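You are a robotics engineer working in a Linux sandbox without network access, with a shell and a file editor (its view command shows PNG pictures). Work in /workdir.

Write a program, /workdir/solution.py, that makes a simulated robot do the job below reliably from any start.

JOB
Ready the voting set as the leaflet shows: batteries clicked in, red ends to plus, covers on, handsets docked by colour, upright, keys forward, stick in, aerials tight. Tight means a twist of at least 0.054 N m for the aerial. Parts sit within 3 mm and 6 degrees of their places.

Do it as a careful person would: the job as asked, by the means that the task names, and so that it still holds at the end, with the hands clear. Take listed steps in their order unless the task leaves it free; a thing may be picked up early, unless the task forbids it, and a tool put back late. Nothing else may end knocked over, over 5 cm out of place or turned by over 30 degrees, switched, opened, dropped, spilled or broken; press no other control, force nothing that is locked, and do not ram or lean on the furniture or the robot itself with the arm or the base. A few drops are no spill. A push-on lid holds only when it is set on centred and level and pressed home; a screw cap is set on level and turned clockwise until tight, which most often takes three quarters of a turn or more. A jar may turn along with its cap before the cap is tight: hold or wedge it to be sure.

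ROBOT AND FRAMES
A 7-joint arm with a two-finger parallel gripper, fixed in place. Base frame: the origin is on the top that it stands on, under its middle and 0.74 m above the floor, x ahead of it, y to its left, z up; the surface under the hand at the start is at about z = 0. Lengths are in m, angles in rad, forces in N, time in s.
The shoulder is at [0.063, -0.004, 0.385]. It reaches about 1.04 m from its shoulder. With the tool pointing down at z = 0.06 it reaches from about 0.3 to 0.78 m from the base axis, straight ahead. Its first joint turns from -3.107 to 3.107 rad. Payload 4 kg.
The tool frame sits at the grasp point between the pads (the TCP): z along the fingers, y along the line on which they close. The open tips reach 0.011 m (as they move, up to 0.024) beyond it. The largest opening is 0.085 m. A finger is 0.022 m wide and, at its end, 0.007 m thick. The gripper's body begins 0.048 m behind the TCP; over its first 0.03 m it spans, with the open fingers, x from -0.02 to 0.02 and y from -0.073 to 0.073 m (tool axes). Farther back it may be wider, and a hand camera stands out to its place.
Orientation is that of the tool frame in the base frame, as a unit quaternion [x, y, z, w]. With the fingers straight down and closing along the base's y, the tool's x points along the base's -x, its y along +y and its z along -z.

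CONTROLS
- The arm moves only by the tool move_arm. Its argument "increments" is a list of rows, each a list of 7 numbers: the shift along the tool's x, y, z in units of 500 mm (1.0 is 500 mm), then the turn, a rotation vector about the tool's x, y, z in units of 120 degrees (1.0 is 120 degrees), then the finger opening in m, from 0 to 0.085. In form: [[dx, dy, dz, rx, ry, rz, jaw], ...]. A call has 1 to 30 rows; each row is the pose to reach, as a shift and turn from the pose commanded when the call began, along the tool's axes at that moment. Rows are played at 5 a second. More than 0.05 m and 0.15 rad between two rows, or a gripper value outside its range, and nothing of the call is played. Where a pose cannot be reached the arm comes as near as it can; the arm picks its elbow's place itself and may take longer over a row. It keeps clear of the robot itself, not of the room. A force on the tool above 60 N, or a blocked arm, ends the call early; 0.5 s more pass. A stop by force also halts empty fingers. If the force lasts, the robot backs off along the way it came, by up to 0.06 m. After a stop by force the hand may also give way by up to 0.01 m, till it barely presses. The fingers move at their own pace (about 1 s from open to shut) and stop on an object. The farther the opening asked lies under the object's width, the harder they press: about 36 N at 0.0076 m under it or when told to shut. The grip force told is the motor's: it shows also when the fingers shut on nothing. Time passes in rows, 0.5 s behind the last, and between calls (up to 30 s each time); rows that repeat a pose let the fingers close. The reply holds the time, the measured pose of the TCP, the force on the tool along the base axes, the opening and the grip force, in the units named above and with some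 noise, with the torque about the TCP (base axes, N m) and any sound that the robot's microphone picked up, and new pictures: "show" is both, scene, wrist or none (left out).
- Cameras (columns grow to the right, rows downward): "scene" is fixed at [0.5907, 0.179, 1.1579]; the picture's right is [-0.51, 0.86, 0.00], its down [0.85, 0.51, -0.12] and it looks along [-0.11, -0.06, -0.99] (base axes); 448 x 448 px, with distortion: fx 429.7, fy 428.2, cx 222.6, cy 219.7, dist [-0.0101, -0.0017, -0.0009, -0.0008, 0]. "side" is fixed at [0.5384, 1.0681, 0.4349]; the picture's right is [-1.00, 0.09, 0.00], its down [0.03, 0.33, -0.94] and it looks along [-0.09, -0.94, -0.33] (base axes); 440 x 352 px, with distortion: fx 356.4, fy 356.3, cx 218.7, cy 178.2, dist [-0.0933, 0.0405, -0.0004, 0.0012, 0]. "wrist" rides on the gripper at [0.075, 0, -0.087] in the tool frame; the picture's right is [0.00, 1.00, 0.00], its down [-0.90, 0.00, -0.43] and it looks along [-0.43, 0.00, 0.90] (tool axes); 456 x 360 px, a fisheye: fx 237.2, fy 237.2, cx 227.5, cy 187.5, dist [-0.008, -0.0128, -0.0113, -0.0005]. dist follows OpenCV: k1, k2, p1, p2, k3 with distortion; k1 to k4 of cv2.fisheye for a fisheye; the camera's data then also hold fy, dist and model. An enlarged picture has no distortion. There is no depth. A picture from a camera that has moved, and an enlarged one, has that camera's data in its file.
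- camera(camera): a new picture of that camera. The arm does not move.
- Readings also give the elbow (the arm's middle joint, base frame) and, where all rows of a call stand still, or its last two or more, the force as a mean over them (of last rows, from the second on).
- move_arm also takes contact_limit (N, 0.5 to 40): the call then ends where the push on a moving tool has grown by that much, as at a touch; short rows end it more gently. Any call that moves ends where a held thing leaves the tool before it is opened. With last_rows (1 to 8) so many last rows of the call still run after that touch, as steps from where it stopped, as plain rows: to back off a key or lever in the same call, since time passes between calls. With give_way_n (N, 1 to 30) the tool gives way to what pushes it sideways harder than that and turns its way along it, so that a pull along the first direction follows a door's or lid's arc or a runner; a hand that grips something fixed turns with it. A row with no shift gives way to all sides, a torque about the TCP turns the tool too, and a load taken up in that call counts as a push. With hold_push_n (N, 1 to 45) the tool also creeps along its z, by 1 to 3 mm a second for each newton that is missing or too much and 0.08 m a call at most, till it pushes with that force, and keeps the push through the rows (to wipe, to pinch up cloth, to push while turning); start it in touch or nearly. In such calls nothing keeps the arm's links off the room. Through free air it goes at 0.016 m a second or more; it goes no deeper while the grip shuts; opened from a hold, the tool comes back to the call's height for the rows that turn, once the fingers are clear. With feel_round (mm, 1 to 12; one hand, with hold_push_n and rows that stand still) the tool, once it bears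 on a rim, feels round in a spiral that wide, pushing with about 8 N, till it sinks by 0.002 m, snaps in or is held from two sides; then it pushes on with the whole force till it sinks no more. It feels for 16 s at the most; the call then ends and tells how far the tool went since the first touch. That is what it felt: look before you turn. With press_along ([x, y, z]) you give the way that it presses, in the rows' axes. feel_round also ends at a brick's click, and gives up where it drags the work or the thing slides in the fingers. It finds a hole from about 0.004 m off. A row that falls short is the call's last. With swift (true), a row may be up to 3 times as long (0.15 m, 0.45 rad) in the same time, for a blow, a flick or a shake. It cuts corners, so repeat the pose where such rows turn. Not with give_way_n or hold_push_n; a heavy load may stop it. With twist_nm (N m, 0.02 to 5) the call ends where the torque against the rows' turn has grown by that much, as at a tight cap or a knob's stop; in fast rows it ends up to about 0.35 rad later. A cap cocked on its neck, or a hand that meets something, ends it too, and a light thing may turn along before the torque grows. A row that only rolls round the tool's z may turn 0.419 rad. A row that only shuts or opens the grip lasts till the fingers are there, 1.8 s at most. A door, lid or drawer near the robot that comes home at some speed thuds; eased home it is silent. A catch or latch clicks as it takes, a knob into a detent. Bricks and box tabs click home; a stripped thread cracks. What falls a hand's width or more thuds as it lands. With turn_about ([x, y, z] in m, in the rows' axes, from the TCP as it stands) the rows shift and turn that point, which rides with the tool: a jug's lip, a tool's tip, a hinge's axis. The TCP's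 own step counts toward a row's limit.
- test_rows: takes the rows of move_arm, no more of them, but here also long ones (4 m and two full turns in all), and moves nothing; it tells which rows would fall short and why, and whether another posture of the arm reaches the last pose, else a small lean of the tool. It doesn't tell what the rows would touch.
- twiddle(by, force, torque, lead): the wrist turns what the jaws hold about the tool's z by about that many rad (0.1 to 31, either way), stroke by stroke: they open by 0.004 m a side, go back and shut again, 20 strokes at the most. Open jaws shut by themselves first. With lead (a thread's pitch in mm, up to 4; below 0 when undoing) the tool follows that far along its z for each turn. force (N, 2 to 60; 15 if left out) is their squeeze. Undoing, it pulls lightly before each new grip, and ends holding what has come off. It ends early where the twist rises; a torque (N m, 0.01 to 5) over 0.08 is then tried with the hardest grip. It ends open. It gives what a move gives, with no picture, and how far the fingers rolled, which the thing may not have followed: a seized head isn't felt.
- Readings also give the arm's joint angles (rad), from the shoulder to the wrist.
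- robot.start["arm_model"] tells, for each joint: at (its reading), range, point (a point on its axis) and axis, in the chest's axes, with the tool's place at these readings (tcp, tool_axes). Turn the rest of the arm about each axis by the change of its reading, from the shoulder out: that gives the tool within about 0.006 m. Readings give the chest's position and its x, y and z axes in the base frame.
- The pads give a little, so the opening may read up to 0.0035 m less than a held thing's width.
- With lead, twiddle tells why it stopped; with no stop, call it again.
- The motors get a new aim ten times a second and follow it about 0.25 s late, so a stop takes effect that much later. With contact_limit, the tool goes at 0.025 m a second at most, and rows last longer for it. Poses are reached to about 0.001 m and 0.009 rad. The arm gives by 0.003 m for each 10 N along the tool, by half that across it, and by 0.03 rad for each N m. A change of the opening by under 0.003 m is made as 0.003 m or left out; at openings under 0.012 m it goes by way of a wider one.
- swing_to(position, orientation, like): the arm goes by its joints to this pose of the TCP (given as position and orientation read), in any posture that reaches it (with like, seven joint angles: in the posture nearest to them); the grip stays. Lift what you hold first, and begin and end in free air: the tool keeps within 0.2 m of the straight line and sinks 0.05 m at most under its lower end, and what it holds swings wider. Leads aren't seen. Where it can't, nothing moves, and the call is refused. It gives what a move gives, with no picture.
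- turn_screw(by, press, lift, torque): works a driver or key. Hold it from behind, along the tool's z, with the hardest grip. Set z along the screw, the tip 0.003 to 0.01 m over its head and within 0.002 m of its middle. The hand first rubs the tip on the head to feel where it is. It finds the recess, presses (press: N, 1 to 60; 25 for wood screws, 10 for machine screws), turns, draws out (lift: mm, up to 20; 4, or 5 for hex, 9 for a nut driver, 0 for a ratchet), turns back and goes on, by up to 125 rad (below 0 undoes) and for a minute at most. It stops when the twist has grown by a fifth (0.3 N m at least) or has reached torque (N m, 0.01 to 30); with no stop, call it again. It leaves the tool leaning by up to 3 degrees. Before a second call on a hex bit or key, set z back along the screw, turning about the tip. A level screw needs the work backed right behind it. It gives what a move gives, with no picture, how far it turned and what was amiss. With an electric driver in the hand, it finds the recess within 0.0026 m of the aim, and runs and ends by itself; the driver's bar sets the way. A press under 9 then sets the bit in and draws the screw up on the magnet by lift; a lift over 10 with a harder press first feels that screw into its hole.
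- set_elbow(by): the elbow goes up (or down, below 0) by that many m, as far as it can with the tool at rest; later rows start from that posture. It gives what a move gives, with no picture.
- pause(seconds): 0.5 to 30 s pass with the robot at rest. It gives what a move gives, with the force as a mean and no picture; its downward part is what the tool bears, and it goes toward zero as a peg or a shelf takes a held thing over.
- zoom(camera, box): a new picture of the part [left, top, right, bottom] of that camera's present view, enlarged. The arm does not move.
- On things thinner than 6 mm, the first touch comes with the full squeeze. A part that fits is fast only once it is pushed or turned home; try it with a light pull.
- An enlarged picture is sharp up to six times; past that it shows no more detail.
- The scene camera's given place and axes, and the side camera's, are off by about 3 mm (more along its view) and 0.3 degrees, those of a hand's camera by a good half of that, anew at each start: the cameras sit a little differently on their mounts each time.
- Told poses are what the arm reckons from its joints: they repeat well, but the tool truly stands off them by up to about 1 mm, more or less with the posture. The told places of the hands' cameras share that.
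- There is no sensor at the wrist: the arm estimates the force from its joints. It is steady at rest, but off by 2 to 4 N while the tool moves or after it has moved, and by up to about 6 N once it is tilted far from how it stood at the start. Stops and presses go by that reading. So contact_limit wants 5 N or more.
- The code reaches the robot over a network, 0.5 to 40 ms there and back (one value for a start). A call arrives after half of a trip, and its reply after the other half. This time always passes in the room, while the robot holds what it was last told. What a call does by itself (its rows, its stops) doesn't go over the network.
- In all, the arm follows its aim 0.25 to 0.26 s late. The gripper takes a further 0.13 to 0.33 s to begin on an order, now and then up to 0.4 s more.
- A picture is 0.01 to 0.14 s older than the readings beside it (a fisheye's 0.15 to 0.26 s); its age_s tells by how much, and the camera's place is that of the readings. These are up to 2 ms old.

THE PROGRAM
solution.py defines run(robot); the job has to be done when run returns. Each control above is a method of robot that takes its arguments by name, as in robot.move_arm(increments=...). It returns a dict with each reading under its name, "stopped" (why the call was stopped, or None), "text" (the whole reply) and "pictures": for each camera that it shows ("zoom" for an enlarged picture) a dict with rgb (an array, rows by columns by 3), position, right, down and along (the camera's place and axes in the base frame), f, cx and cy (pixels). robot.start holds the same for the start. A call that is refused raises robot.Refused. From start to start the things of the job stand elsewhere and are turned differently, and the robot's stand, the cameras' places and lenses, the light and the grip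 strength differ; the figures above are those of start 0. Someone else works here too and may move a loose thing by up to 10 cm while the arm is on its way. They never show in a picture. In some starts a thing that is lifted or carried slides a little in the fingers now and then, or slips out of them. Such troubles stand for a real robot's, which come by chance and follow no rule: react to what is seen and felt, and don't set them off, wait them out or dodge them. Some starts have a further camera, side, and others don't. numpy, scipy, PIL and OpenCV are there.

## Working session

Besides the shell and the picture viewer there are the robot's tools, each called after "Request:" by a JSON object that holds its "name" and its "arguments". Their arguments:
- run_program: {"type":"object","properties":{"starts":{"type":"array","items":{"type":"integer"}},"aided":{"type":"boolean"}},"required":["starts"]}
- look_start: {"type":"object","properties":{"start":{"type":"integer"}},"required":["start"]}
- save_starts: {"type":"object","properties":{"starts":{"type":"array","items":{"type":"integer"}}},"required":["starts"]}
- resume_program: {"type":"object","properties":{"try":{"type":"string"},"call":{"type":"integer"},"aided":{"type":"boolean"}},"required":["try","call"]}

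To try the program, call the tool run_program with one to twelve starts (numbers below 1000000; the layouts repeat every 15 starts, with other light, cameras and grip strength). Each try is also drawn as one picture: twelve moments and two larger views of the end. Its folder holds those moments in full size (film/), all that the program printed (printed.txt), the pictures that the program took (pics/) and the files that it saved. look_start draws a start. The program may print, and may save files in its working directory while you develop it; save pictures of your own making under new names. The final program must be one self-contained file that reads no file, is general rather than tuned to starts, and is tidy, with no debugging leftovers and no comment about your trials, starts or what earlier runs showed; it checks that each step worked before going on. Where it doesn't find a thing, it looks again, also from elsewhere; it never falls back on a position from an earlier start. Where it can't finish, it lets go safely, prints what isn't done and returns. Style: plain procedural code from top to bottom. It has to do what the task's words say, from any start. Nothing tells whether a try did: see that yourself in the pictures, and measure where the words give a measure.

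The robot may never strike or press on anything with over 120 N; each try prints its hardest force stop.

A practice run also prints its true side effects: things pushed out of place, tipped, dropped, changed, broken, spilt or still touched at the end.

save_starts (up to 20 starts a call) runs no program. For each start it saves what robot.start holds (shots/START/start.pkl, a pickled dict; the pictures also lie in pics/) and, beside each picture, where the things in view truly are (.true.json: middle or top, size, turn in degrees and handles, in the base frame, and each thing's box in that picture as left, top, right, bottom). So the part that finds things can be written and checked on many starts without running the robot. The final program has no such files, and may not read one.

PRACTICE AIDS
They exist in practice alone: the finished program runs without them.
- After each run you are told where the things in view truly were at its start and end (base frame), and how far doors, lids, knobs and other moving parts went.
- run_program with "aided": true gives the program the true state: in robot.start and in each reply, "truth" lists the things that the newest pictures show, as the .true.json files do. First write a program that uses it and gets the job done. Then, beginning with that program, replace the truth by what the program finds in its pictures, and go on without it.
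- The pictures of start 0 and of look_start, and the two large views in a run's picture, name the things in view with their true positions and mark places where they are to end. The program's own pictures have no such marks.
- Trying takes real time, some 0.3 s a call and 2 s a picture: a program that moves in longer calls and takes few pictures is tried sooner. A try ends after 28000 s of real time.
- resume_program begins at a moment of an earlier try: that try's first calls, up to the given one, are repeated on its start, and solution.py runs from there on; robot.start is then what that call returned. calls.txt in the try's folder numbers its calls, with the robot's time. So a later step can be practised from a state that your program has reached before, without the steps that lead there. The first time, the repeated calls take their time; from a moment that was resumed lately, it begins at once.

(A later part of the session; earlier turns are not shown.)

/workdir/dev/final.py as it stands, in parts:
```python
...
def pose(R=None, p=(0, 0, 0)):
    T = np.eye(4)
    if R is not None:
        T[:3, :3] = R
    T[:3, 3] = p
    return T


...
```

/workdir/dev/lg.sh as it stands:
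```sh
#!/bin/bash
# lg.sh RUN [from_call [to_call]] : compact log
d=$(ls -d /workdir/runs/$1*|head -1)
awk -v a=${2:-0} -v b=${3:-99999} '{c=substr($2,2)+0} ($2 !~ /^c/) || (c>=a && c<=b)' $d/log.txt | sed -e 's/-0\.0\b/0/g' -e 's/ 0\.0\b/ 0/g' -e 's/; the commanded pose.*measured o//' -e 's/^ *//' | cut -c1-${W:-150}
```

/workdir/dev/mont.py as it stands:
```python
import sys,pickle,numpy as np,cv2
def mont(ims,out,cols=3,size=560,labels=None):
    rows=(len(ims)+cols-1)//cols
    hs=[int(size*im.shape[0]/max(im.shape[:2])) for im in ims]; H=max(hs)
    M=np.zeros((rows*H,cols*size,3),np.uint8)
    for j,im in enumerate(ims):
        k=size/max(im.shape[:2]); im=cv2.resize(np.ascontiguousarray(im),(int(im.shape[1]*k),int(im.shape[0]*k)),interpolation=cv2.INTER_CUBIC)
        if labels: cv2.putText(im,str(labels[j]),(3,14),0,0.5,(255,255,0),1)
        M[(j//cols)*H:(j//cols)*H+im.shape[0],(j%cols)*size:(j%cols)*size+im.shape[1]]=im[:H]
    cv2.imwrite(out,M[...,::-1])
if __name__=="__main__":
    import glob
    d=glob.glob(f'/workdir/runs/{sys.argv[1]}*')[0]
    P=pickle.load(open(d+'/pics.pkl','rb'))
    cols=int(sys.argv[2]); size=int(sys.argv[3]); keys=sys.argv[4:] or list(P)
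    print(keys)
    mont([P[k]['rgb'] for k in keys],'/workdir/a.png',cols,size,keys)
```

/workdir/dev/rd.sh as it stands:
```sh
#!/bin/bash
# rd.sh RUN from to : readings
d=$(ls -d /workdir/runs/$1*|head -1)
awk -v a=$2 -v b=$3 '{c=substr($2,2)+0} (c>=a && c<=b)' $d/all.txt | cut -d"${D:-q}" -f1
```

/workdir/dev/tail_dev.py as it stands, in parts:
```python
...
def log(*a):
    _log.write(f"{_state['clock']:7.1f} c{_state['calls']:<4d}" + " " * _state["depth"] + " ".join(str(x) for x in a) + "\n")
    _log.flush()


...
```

Request:
{"name": "run_program", "arguments": {"starts": [8,9,6], "aided": true}}

```text
start 8: the program ran to its end; ended at 1805 s after 1040 calls; force stops 0; side effects: vote orange lid on the floor; picture: runs/027_start8/film.png
truly, at the start (base frame, m): voting dock middle [0.532, -0.01, 0.027], turned -136.0 degrees; blue voting handset middle [0.324, 0.155, 0.012], turned -116.0 degrees; green voting handset middle [0.2, 0.052, 0.012], turned -125.0 degrees; orange voting handset middle [0.452, 0.229, 0.012], turned -25.0 degrees; battery middle [0.586, 0.42, 0.007], turned 54.0 degrees; battery middle [0.644, 0.258, 0.007], turned 21.0 degrees; blue battery cover middle [0.826, 0.295, 0.006], turned 168.0 degrees; battery middle [0.492, 0.409, 0.007], turned 36.0 degrees; battery middle [0.54, 0.369, 0.007], turned 82.0 degrees; green battery cover middle [0.599, 0.189, 0.006], turned -137.0 degrees; battery middle [0.481, 0.32, 0.007], turned -30.0 degrees; battery middle [0.717, 0.296, 0.007], turned 56.0 degrees; orange battery cover middle [0.711, 0.134, 0.006], turned -86.0 degrees; aerial middle [0.343, -0.21, 0.05], turned -155.0 degrees; aerial middle [0.253, -0.253, 0.05], turned -155.0 degrees; receiver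 stick middle [0.298, -0.232, 0.035], turned -155.0 degrees
truly, at the end (base frame, m): voting dock middle [0.532, -0.01, 0.027], turned -136.0 degrees; blue voting handset middle [0.324, 0.155, 0.012], turned -116.0 degrees; green voting handset middle [0.2, 0.052, 0.012], turned -125.0 degrees; orange voting handset middle [0.34, 0.301, 0.025], turned 9.0 degrees; battery middle [0.586, 0.42, 0.007], turned 54.0 degrees; battery middle [0.644, 0.258, 0.007], turned 21.0 degrees; blue battery cover middle [0.826, 0.295, 0.006], turned 168.0 degrees; battery middle [0.492, 0.409, 0.007], turned 36.0 degrees; battery middle [0.54, 0.369, 0.007], turned 82.0 degrees; green battery cover middle [0.599, 0.189, 0.006], turned -137.0 degrees; battery middle [0.45, 0.11, 0.007], turned -60.0 degrees; battery middle [0.717, 0.296, 0.007], turned 56.0 degrees; orange battery cover middle [0.271, 0.391, -0.734], turned -144.0 degrees; aerial middle [0.343, -0.21, 0.05], turned -155.0 degrees; aerial middle [0.253, -0.253, 0.05], turned -155.0 degrees; receiver stick middle [0.298, -0.232, 0.035], turned -155.0 degrees
The voting set is ready.

start 9: the program ran to its end; ended at 610 s after 404 calls; force stops 0; side effects: none; picture: runs/027_start9/film.png
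truly, at the start (base frame, m): voting dock middle [0.47, -0.031, 0.027], turned -118.0 degrees; blue voting handset middle [0.297, 0.038, 0.012], turned -120.0 degrees; green voting handset middle [0.201, -0.152, 0.012], turned -144.0 degrees; orange voting handset middle [0.33, 0.202, 0.012], turned -137.0 degrees; battery middle [0.401, 0.136, 0.007], turned -171.0 degrees; battery middle [0.872, 0.236, 0.007], turned 99.0 degrees; blue battery cover middle [0.686, 0.424, 0.006], turned -41.0 degrees; battery middle [0.69, 0.152, 0.007], turned -50.0 degrees; battery middle [0.689, 0.054, 0.007], turned 169.0 degrees; green battery cover middle [0.6, 0.122, 0.006], turned -132.0 degrees; battery middle [0.758, 0.165, 0.007], turned -34.0 degrees; battery middle [0.444, 0.336, 0.007], turned 85.0 degrees; orange battery cover middle [0.697, 0.234, 0.006], turned -142.0 degrees; aerial middle [0.344, -0.232, 0.05], turned -165.0 degrees; aerial middle [0.247, -0.257, 0.05], turned -165.0 degrees; receiver stick middle [0.296, -0.244, 0.035], turned -165.0 degrees
truly, at the end (base frame, m): voting dock middle [0.47, -0.031, 0.027], turned -118.0 degrees; blue voting handset middle [0.297, 0.038, 0.012], turned -120.0 degrees; green voting handset middle [0.201, -0.152, 0.012], turned -144.0 degrees; orange voting handset middle [0.351, 0.269, 0.012], turned -1.0 degrees; battery middle [0.401, 0.136, 0.007], turned -171.0 degrees; battery middle [0.872, 0.236, 0.007], turned 99.0 degrees; blue battery cover middle [0.686, 0.424, 0.006], turned -41.0 degrees; battery middle [0.69, 0.152, 0.007], turned -50.0 degrees; battery middle [0.689, 0.054, 0.007], turned 169.0 degrees; green battery cover middle [0.6, 0.122, 0.006], turned -132.0 degrees; battery middle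 [0.758, 0.165, 0.007], turned -34.0 degrees; battery middle [0.368, -0.002, 0.007], turned -114.0 degrees; orange battery cover middle [0.311, -0.442, 0.006], turned -12.0 degrees; aerial middle [0.344, -0.232, 0.05], turned -165.0 degrees; aerial middle [0.247, -0.257, 0.05], turned -165.0 degrees; receiver stick middle [0.296, -0.244, 0.035], turned -165.0 degrees
solution.py:2299: RuntimeWarning: invalid value encountered in arccos
  log(f"fallen f{_state['n']:03d}", name, show(T), "yaw %.0f tilt %.0f" % (yaw_of(T) / DEG, np.arccos(T[2, 2]) / DEG) if T is not None else "",
The voting set is ready.

start 6: the program ran to its end; ended at 1444 s after 866 calls; force stops 0; side effects: vote orange lid on the floor; picture: runs/027_start6/film.png
truly, at the start (base frame, m): voting dock middle [0.483, 0.014, 0.027], turned -134.0 degrees; blue voting handset middle [0.355, 0.058, 0.012], turned -143.0 degrees; green voting handset middle [0.233, 0.104, 0.012], turned -108.0 degrees; orange voting handset middle [0.449, 0.195, 0.012], turned -129.0 degrees; battery middle [0.693, 0.502, 0.007], turned 173.0 degrees; battery middle [0.67, 0.267, 0.007], turned 67.0 degrees; blue battery cover middle [0.789, 0.3, 0.006], turned -66.0 degrees; battery middle [0.336, 0.212, 0.007], turned -155.0 degrees; battery middle [0.725, 0.09, 0.007], turned 142.0 degrees; green battery cover middle [0.607, 0.185, 0.006], turned 101.0 degrees; battery middle [0.396, 0.386, 0.007], turned -93.0 degrees; battery middle [0.5, 0.347, 0.007], turned 174.0 degrees; orange battery cover middle [0.744, 0.168, 0.006], turned 45.0 degrees; aerial middle [0.314, -0.065, 0.05], turned -128.0 degrees; aerial middle [0.253, -0.144, 0.05], turned -128.0 degrees; receiver stick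 middle [0.283, -0.104, 0.035], turned -128.0 degrees
truly, at the end (base frame, m): voting dock middle [0.483, 0.014, 0.027], turned -134.0 degrees; blue voting handset middle [0.33, 0.351, 0.012], turned 90.0 degrees; green voting handset middle [0.233, 0.104, 0.012], turned -108.0 degrees; orange voting handset middle [0.451, 0.49, 0.062], turned 150.0 degrees; battery middle [0.693, 0.502, 0.007], turned 173.0 degrees; battery middle [0.67, 0.267, 0.007], turned 67.0 degrees; blue battery cover middle [0.789, 0.3, 0.006], turned -66.0 degrees; battery middle [0.336, 0.212, 0.007], turned -155.0 degrees; battery middle [0.725, 0.09, 0.007], turned 142.0 degrees; green battery cover middle [0.607, 0.185, 0.006], turned 101.0 degrees; battery middle [0.33, -0.29, 0.007], turned -120.0 degrees; battery middle [0.5, 0.347, 0.007], turned 174.0 degrees; orange battery cover middle [0.42, 0.475, -0.734], turned 168.0 degrees; aerial middle [0.314, -0.065, 0.05], turned -128.0 degrees; aerial middle [0.253, -0.144, 0.05], turned -128.0 degrees; receiver stick middle [0.283, -0.104, 0.035], turned -128.0 degrees
solution.py:2299: RuntimeWarning: invalid value encountered in arccos
  log(f"fallen f{_state['n']:03d}", name, show(T), "yaw %.0f tilt %.0f" % (yaw_of(T) / DEG, np.arccos(T[2, 2]) / DEG) if T is not None else "",
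The voting set is ready.
```

```bash
cd /workdir/dev; cat > dt.sh <<'EOF'
#!/bin/bash
for r in "$@"; do d=$(ls -d /workdir/runs/$r*|head -1); echo "== $d"
grep -E -e "^ *[0-9.]+ c[0-9]+ +(TEST|GAVE|fallen|move_aside|trouble|REFUSED|moved|Traceback|end|no grasp|press_home)" -e '!! [a-z]' -e "Error" $d/log.txt | grep -v "dropped for the test" | sed -e 's/-0\.0\b/0/g' -e 's/ 0\.0\b/ 0/g' -e 's/; the commanded pose.*measured o//' -e 's/^ *[0-9.]* //' -e 's/  */ /g' -e 's/stopped in row [0-9]*: //' -e 's/\.0\([],)]\)/\1/g' -e 's/\(\[[-0-9.]* [-0-9.]* [-0-9.]*\) [-0-9. ]*\] yaw/\1] yaw/' | cut -c1-${W:-140} | uniq -f1 | head -${N:-70}; done
EOF
chmod +x dt.sh; N=60 ./dt.sh 027_start9 027_start8
```

```text
== /workdir/runs/027_start9
c15 TEST battery 4 on orange handset
c36 fallen f004 battery 4 [346.5 208.8 22.4] yaw 135 tilt 95 truth ([0.345, 0.208, 0.021], 138, 127) 0.9s
c43 fallen f006 battery 4 [344.3 209.6 21.3] yaw 140 tilt 146 truth ([0.345, 0.208, 0.021], 138, 127) 1.5s
c43 move_aside battery 4
c69 TEST orange cover on orange handset
c91 fallen f009 orange cover [327.6 196.2 25.4] yaw 95 tilt 11 truth ([0.324, 0.197, 0.029], -83, 0) 0.8s
c98 fallen f011 orange cover [323.6 198.6 28.3] yaw 98 tilt nan truth ([0.324, 0.197, 0.029], -83, 0) 1.3s
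c98 move_aside orange cover
c125 TEST battery 4 on rack
c148 fallen f014 battery 4 [528.5 251.2 16.9] yaw 61 tilt 90 truth ([0.528, 0.252, 0.016], 60, 113) 0.9s
c155 fallen f016 battery 4 [527.9 253.9 17.2] yaw 60 tilt 172 truth ([0.528, 0.252, 0.016], 60, 113) 1.5s
c155 move_aside battery 4
c182 TEST orange cover on dock
c206 fallen f019 orange cover [402.1 -92.8 50.7] yaw 30 tilt 3 truth ([0.401, -0.093, 0.051], 29, 0) 0.8s
c213 fallen f021 orange cover [401.3 -92.1 51.3] yaw 30 tilt 3 truth ([0.401, -0.093, 0.051], 29, 0) 1.4s
c213 move_aside orange cover
c240 TEST battery 4 on dock
c266 fallen f024 battery 4 [368.7 -1.3 7.3] yaw -115 tilt 174 truth ([0.368, -0.002, 0.007], -114, 114) 0.9s
c273 fallen f026 battery 4 [367.6 -0.8 8.5] yaw -117 tilt 111 truth ([0.368, -0.002, 0.007], -114, 114) 1.6s
c273 TEST orange cover on None
c302 fallen f028 orange cover [313.0 -439.2 6.7] yaw -13 tilt 2 truth ([0.311, -0.442, 0.006], -12, 180) 0.9s
c311 fallen f030 orange cover [311.9 -441.4 6.0] yaw -12 tilt 1 truth ([0.311, -0.442, 0.006], -12, 180) 1.3s
c311 TEST orange handset on None
c330 !! the held thing left the toolne [] z 98.8 F [0.6, -0.3, 0.6] w 0.0407
c331 trouble the orange handset slipped out of the fingers
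c338 fallen f032 orange handset [359.0 269.2 11.0] yaw -164 tilt nan truth ([0.357, 0.269, 0.012], -164, 0) 0.8s
c345 fallen f034 orange handset [356.8 271.2 11.0] yaw -163 tilt 0 truth ([0.357, 0.269, 0.012], -164, 0) 1.3s
c345 TEST orange handset on dock
c368 fallen f036 orange handset [503.7 20.8 58.2] yaw -62 tilt 8 truth ([0.503, 0.019, 0.057], -62, 0) 0.8s
c375 fallen f038 orange handset [503.1 19.2 55.0] yaw -63 tilt 0 truth ([0.503, 0.019, 0.057], -62, 0) 1.5s
c375 move_aside orange handset
c404 end
== /workdir/runs/027_start8
c15 TEST battery 5 on orange handset
c40 fallen f004 battery 5 [454.7 230.1 22.7] yaw -100 tilt 92 truth ([0.454, 0.231, 0.023], -99, 135) 1.0s
c48 fallen f006 battery 5 [453.2 230.7 22.4] yaw -99 tilt 178 truth ([0.454, 0.231, 0.023], -99, 135) 1.5s
c48 move_aside battery 5
c73 TEST orange cover on orange handset
c97 fallen f009 orange cover [432.4 197.7 21.7] yaw -121 tilt 3 truth ([0.432, 0.197, 0.017], 60, 19) 0.8s
c105 fallen f011 orange cover [433.3 200.7 19.2] yaw -118 tilt 10 truth ([0.432, 0.197, 0.017], 60, 19) 1.3s
c105 move_aside orange cover
c119 trouble the orange cover was not between the fingers
c126 fallen f012 orange cover [433.9 200.6 19.2] yaw -114 tilt 10 truth ([0.433, 0.2, 0.016], 65, 17) 0.8s
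c134 fallen f014 orange cover [433.8 202.5 19.4] yaw -116 tilt 11 truth ([0.433, 0.2, 0.016], 65, 17) 1.1s
c134 move_aside orange cover
c147 trouble the orange cover was not between the fingers
c154 fallen f015 orange cover [433.2 202.0 21.0] yaw -114 tilt 0 truth ([0.432, 0.2, 0.016], 66, 18) 0.8s
c162 fallen f017 orange cover [433.4 203.4 19.2] yaw -114 tilt 9 truth ([0.432, 0.2, 0.016], 66, 18) 1.2s
c162 move_aside orange cover
c175 trouble the orange cover was not between the fingers
c182 fallen f018 orange cover [434.1 202.6 18.7] yaw -112 tilt 12 truth ([0.432, 0.201, 0.016], 67, 17) 0.9s
c190 fallen f020 orange cover [434.0 204.7 19.3] yaw -113 tilt 9 truth ([0.432, 0.201, 0.016], 67, 17) 1.3s
c190 move_aside orange cover
c199 !! the held thing left the toolne [] z 37.0 F [-0.8, 0.8, -0.8] w 0.0568
c202 trouble the orange cover was not between the fingers
c202 GAVE UP
c202 TEST battery 5 on rack
c226 fallen f022 orange cover [433.9 203.6 20.2] yaw -111 tilt 9 truth ([0.433, 0.201, 0.016], 67, 20) 0.8s
c226 fallen f023 battery 5 [611.5 317.3 16.9] yaw -18 tilt 177 truth ([0.611, 0.319, 0.016], -19, 91) 0.8s
c234 fallen f025 orange cover [434.1 205.7 19.2] yaw -113 tilt 11 truth ([0.433, 0.201, 0.016], 67, 20) 1.4s
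c240 fallen f026 battery 5 [611.1 318.7 17.7] yaw -19 tilt 105 truth ([0.611, 0.319, 0.016], -19, 91) 1.3s
c240 move_aside orange cover
c268 move_aside battery 5
c298 TEST orange cover on dock
c319 fallen f030 orange cover [511.8 34.3 55.8] yaw -26 tilt 13 truth ([0.512, 0.034, 0.051], -27, 0) 0.7s
c326 fallen f032 orange cover [511.1 33.7 50.6] yaw -27 tilt 3 truth ([0.512, 0.034, 0.051], -27, 0) 1.2s
c326 move_aside orange cover
c350 TEST battery 5 on dock
c376 fallen f035 battery 5 [553.9 -46.0 50.9] yaw -89 tilt 180 truth ([0.553, -0.044, 0.052], -89, 98) 1.0s
c383 fallen f037 battery 5 [552.2 -44.9 51.0] yaw -89 tilt 172 truth ([0.553, -0.044, 0.052], -89, 98) 1.6s
c383 move_aside battery 5
c400 moved rack [-0.7 5.7 0 0 0 -0.1]
c412 TEST orange cover on None
c437 fallen f040 orange cover None truth ([0.271, 0.391, -0.734], -144, 0) 0.9s
c443 fallen f042 orange cover None truth ([0.271, 0.391, -0.734], -144, 0) 0.9s
c448 fallen f044 orange cover None truth ([0.271, 0.391, -0.734], -144, 0) 0.8s
c451 fallen f046 orange cover None truth ([0.271, 0.391, -0.734], -144, 0) 0.8s
c454 fallen f048 orange cover None truth ([0.271, 0.391, -0.734], -144, 0) 0.9s
c457 fallen f050 orange cover None truth ([0.271, 0.391, -0.734], -144, 0) 0.9s
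c460 fallen f052 orange cover None truth ([0.271, 0.391, -0.734], -144, 0) 0.9s
c463 fallen f054 orange cover None truth ([0.271, 0.391, -0.734], -144, 0) 1.0s
c466 fallen f056 orange cover None truth ([0.271, 0.391, -0.734], -144, 0) 0.9s
c469 fallen f058 orange cover [441.9 215.7 25.9] yaw 152 tilt 9 truth ([0.271, 0.391, -0.734], -144, 0) 0.9s
c476 fallen f060 orange cover None truth ([0.271, 0.391, -0.734], -144, 0) 1.4s
c476 trouble the orange cover has not been found
c483 fallen f061 orange cover None truth ([0.271, 0.391, -0.734], -144, 0) 0.9s
c489 fallen f063 orange cover None truth ([0.271, 0.391, -0.734], -144, 0) 0.8s
c493 fallen f065 orange cover None truth ([0.271, 0.391, -0.734], -144, 0) 0.8s
c496 fallen f067 orange cover None truth ([0.271, 0.391, -0.734], -144, 0) 0.8s
c499 fallen f069 orange cover None truth ([0.271, 0.391, -0.734], -144, 0) 0.9s
c502 fallen f071 orange cover None truth ([0.271, 0.391, -0.734], -144, 0) 0.9s
c505 fallen f073 orange cover None truth ([0.271, 0.391, -0.734], -144, 0) 0.9s
c508 fallen f075 orange cover None truth ([0.271, 0.391, -0.734], -144, 0) 0.9s
```

```bash
cd /workdir/dev; ./dt.sh 027_start8 | grep -v None | tail -n +48 | head; N=400 ./dt.sh 027_start8 | tail -n +150 | grep -v " None truth" | grep -v "orange cover" | head -20;  N=400 ./dt.sh 027_start6 | grep -v " None truth" | head -60; cat > t.py <<'EOF'
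from ld import *
L=[('027_start8',11),('027_start9',30),('027_start9',11)]
ims=[cv2.imread(glob.glob(f'/workdir/runs/{r}*')[0]+f'/f{n:03d}.jpg') for r,n in L]
cv2.imwrite('a.png',cv2.resize(np.vstack(ims),None,fx=0.85,fy=0.85,interpolation=cv2.INTER_AREA))
EOF
python3 t.py
```

```text
c902 trouble the orange handset was not between the fingers
c909 fallen f205 orange handset [341.9 306.0 24.9] yaw 16 tilt 88 truth ([0.34, 0.306, 0.025], 16, 90) 0.7s
c932 fallen f216 orange handset [375.1 362.0 20.3] yaw 89 tilt 166 truth ([0.34, 0.306, 0.025], 16, 90) 1.2s
c944 !! the force on the tool changed by as much as was asked; the commanded pose now lies on the r [] z 68.7 F [-0.1, 0.4, -0.4] w 0.0273
c952 fallen f218 orange handset [341.3 305.0 25.0] yaw -164 tilt 91 truth ([0.34, 0.306, 0.025], 16, 90) 0.8s
c999 fallen f229 orange handset [340.8 306.2 24.8] yaw -165 tilt 92 truth ([0.34, 0.307, 0.025], 16, 90) 0.8s
== /workdir/runs/027_start6
c15 TEST battery 2 on orange handset
c40 fallen f004 battery 2 [413.2 199.2 21.9] yaw 102 tilt 126 truth ([0.413, 0.198, 0.018], 99, 52) 0.9s
c47 fallen f006 battery 2 [413.4 198.8 20.5] yaw 105 tilt 131 truth ([0.413, 0.198, 0.018], 99, 52) 1.5s
c47 move_aside battery 2
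c70 trouble the battery 2 was not held as it seemed
c77 fallen f008 battery 2 [390.3 309.0 6.9] yaw 177 tilt 92 truth ([0.39, 0.31, 0.007], 177, 45) 0.9s
c84 fallen f010 battery 2 [388.8 309.5 6.9] yaw 177 tilt 180 truth ([0.39, 0.31, 0.007], 177, 45) 1.4s
c84 TEST orange cover on orange handset
c109 fallen f012 orange cover [429.4 188.5 27.5] yaw -3 tilt 16 truth ([0.429, 0.186, 0.025], -4, 8) 0.8s
c116 fallen f014 orange cover [429.0 187.5 26.2] yaw -5 tilt 10 truth ([0.429, 0.186, 0.025], -4, 8) 1.3s
c116 move_aside orange cover
c139 TEST battery 2 on rack
c161 fallen f017 battery 2 [638.4 316.4 17.8] yaw 118 tilt 86 truth ([0.64, 0.318, 0.016], 118, 90) 0.9s
c169 fallen f019 battery 2 [639.6 318.0 16.9] yaw 119 tilt 180 truth ([0.64, 0.318, 0.016], 118, 90) 1.4s
c169 move_aside battery 2
c198 TEST orange cover on dock
c221 fallen f022 orange cover [541.3 70.9 53.8] yaw 59 tilt 8 truth ([0.542, 0.07, 0.051], 59, 0) 0.8s
c228 fallen f024 orange cover [541.9 69.6 50.5] yaw 59 tilt 2 truth ([0.542, 0.07, 0.051], 59, 0) 1.2s
c228 move_aside orange cover
c254 TEST battery 2 on dock
c279 fallen f027 battery 2 [495.7 -42.2 51.1] yaw -73 tilt 116 truth ([0.496, -0.043, 0.052], -71, 135) 0.8s
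c286 fallen f029 battery 2 [495.8 -43.8 51.3] yaw -71 tilt 177 truth ([0.496, -0.043, 0.052], -71, 135) 1.5s
c286 move_aside battery 2
c311 TEST orange cover on None
c369 trouble the orange cover has not been found
c407 trouble the orange cover has not been found
c445 trouble the orange cover has not been found
c483 trouble the orange cover has not been found
c483 GAVE UP
c483 TEST orange handset on None
c509 fallen f113 orange handset [294.3 348.0 11.0] yaw 33 tilt 0 truth ([0.293, 0.349, 0.012], 32, 0) 0.8s
c527 fallen f124 orange cover [306.5 340.5 43.8] yaw 31 tilt 83 truth ([0.42, 0.475, -0.734], 168, 180) 0.8s
c534 fallen f126 orange handset [286.4 361.5 24.5] yaw 31 tilt 90 truth ([0.293, 0.349, 0.012], 32, 0) 1.2s
c540 move_aside orange handset list
c545 trouble the orange handset does not show clearly
c552 fallen f129 orange handset [293.8 348.1 11.0] yaw 32 tilt 0 truth ([0.293, 0.349, 0.012], 32, 0) 0.8s
c579 fallen f146 orange cover [303.9 332.0 21.4] yaw 120 tilt 15 truth ([0.42, 0.475, -0.734], 168, 180) 0.8s
c587 fallen f148 orange handset [239.6 310.4 62.0] yaw -133 tilt 113 truth ([0.293, 0.349, 0.012], 32, 0) 1.2s
c593 fallen f149 orange cover [318.3 363.8 9.3] yaw 33 tilt 9 truth ([0.42, 0.475, -0.734], 168, 180) 1.2s
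c593 move_aside orange handset
c607 trouble the orange handset was not between the fingers
c613 fallen f150 orange handset [294.1 348.0 11.0] yaw 33 tilt 0 truth ([0.293, 0.349, 0.012], 32, 0) 0.8s
c640 fallen f167 orange cover [309.4 335.2 21.9] yaw 126 tilt 15 truth ([0.42, 0.475, -0.734], 168, 180) 0.7s
c648 fallen f169 orange handset [234.2 310.8 59.2] yaw -141 tilt 121 truth ([0.293, 0.349, 0.012], 32, 0) 1.3s
c654 fallen f170 orange cover [317.7 364.9 8.1] yaw 34 tilt 4 truth ([0.42, 0.475, -0.734], 168, 180) 1.2s
c654 move_aside orange handset
c668 trouble the orange handset was not between the fingers
c674 fallen f171 orange handset [217.9 302.0 17.6] yaw -151 tilt 165 truth ([0.293, 0.349, 0.012], 32, 0) 0.8s
c681 fallen f173 orange handset [213.4 308.0 11.5] yaw -156 tilt 179 truth ([0.293, 0.349, 0.012], 32, 0) 1.2s
c681 move_aside orange handset list
c681 move_aside orange handset
c685 moved orange handset [-89.6 6.1 0 0 0 -8.3]
c709 move_aside orange handset list
c726 REFUSED swing_to it found no way there; nothing moved
c740 move_aside orange handset list
c740 move_aside orange handset
c767 move_aside orange handset list
c772 trouble the orange cover is no longer where it was
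c772 GAVE UP
```

View /workdir/dev/a.png

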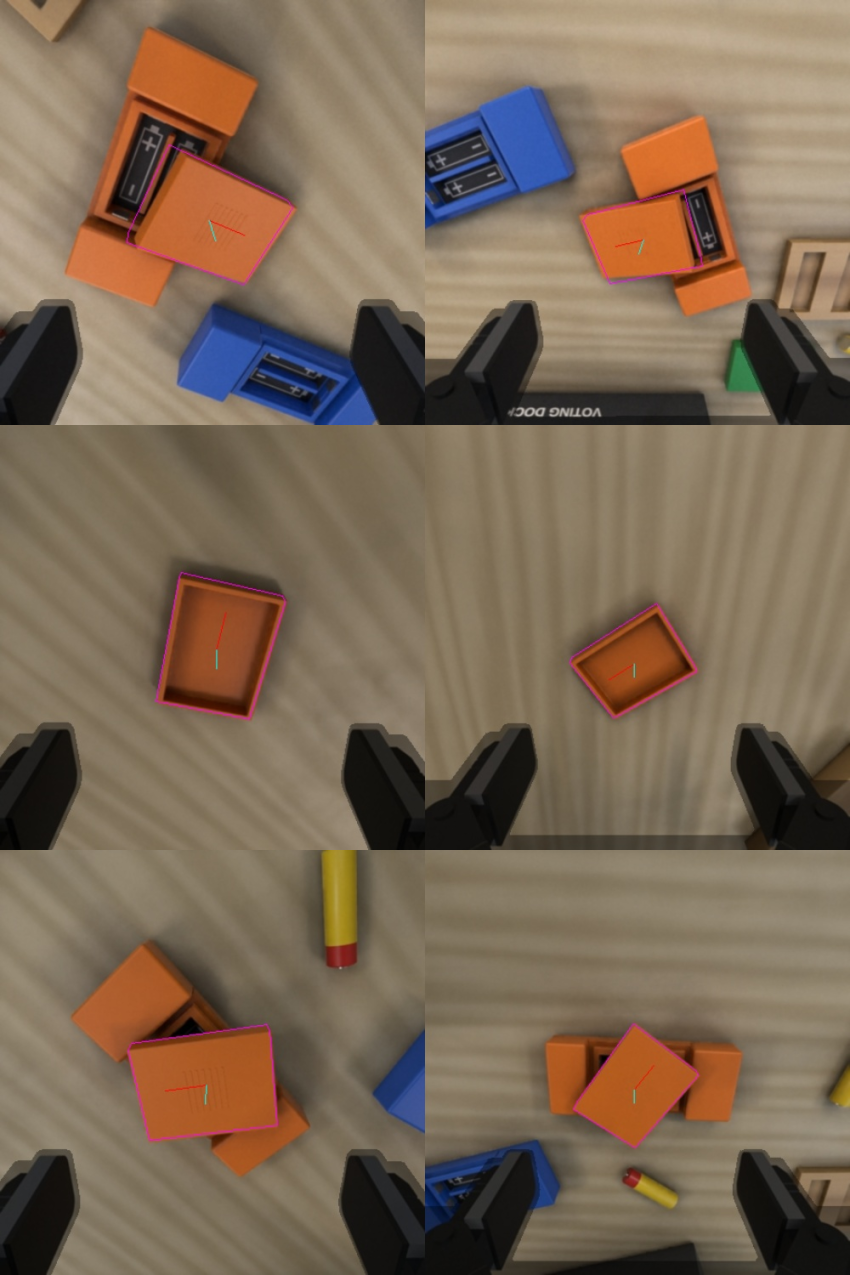

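```bash
cd /workdir/dev; ./lg.sh 027_start8 105 120; ./rd.sh 027_start8 110 119; ./lg.sh 027_start8 880 903 | grep -v None; ./rd.sh 027_start8 896 902
```

```text
169.8 c105   fallen f011 orange cover [433.3 200.7 19.2 9.9 6.4 -117.4] yaw -118 tilt 10 truth ([0.432, 0.197, 0.017], 60.0, 19) 1.3s
169.8 c105 move_aside orange cover
169.8 c105  take orange cover fn
189.2 c119   trouble the orange cover was not between the fingers
189.2 c119 survey
177.5 c110 [427.9 190.1 87.9 42.6 172.3 14.6] F [0.4, -0.7, -0.7] M [0.06, -0.07, -0.21] w 0.0825 0.0 
180.2 c111 [432.8 198.8 34.2 42.5 172.1 15.5] F [0.1, -0.2, -1.0] M [-0.02, -0.09, -0.11] w 0.0825 0.1 
181.1 c112 [432.6 197.3 33.8 42.5 172.1 15.3] F [0.6, 0.0, -1.2] M [-0.03, 0.08, -0.12] w 0.0825 0.0 
182.1 c113 [432.5 198.9 34.2 42.6 172.4 14.6] F [1.3, 0.1, -1.8] M [0.01, 0.0, -0.14] w 0.0825 0.1 
183.0 c114 [431.0 197.8 34.4 42.4 172.5 15.3] F [1.3, 0.1, -1.6] M [0.0, 0.11, -0.12] w 0.0825 0.0 
183.9 c115 [433.1 198.5 33.5 42.4 172.5 15.3] F [1.2, -0.4, -0.8] M [0.0, 0.0, -0.18] w 0.0825 0.1 
185.4 c116 [433.9 199.1 37.1 42.6 172.2 15.0] F [0.8, -0.8, 5.3] M [-0.13, -0.02, -0.26] w 0.0561 5.2 
186.2 c117 [433.9 199.1 37.1 42.6 172.2 15.0] F [0.7, -0.8, 5.2] M [-0.13, -0.02, -0.26] w 0.0561 5.9 
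188.3 c118 [434.3 199.7 38.1 42.6 172.3 14.6] F [0.9, -1.2, -1.5] M [0.2, -0.04, -0.21] w 0.0827 0.0 
189.2 c119 [426.1 187.8 83.8 41.9 172.6 15.7] F [-0.8, -0.9, -0.6] M [0.06, -0.36, -0.18] w 0.0827 0.1 
1526.6 c886   fallen f203 orange handset [335.9 312.3 26.6 106.0 15.3 11.2] yaw 16 tilt 107 truth ([0.341, 0.302, 0.025], 16.0, 90) 1.3s
1526.6 c886  examine orange cover
1539.8 c892 move_aside orange handset
1539.8 c892  take orange handset fn
1555.9 c902   trouble the orange handset was not between the fingers
1555.9 c902 survey
1548.4 c897 [342.4 290.5 102.3 -161.5 -23.9 3.6] F [-0.6, -1.4, -0.8] M [0.1, -0.3, -0.14] w 0.0387 0.1 
1551.3 c898 [338.1 305.7 49.3 -161.6 -23.1 3.8] F [-2.0, -0.6, -0.3] M [0.18, -0.41, -0.14] w 0.0387 0.0 
1553.0 c899 [338.4 305.7 49.8 -161.7 -23.1 3.6] F [-2.0, -1.0, 2.0] M [0.1, -0.4, -0.22] w 0.0167 21.0 
1553.7 c900 [338.4 305.7 49.8 -161.7 -23.1 3.6] F [-2.3, -1.1, 2.0] M [0.12, -0.51, -0.24] w 0.0167 20.5 
1555.0 c901 [338.3 305.5 48.8 -161.7 -23.1 3.6] F [-2.1, -0.5, -0.6] M [0.15, -0.47, -0.25] w 0.0387 0.0 
1555.9 c902 [342.0 290.1 103.1 -161.4 -22.9 3.8] F [0.8, 0.1, -2.4] M [-0.05, 0.22, -0.05] w 0.0387 0.1 
```

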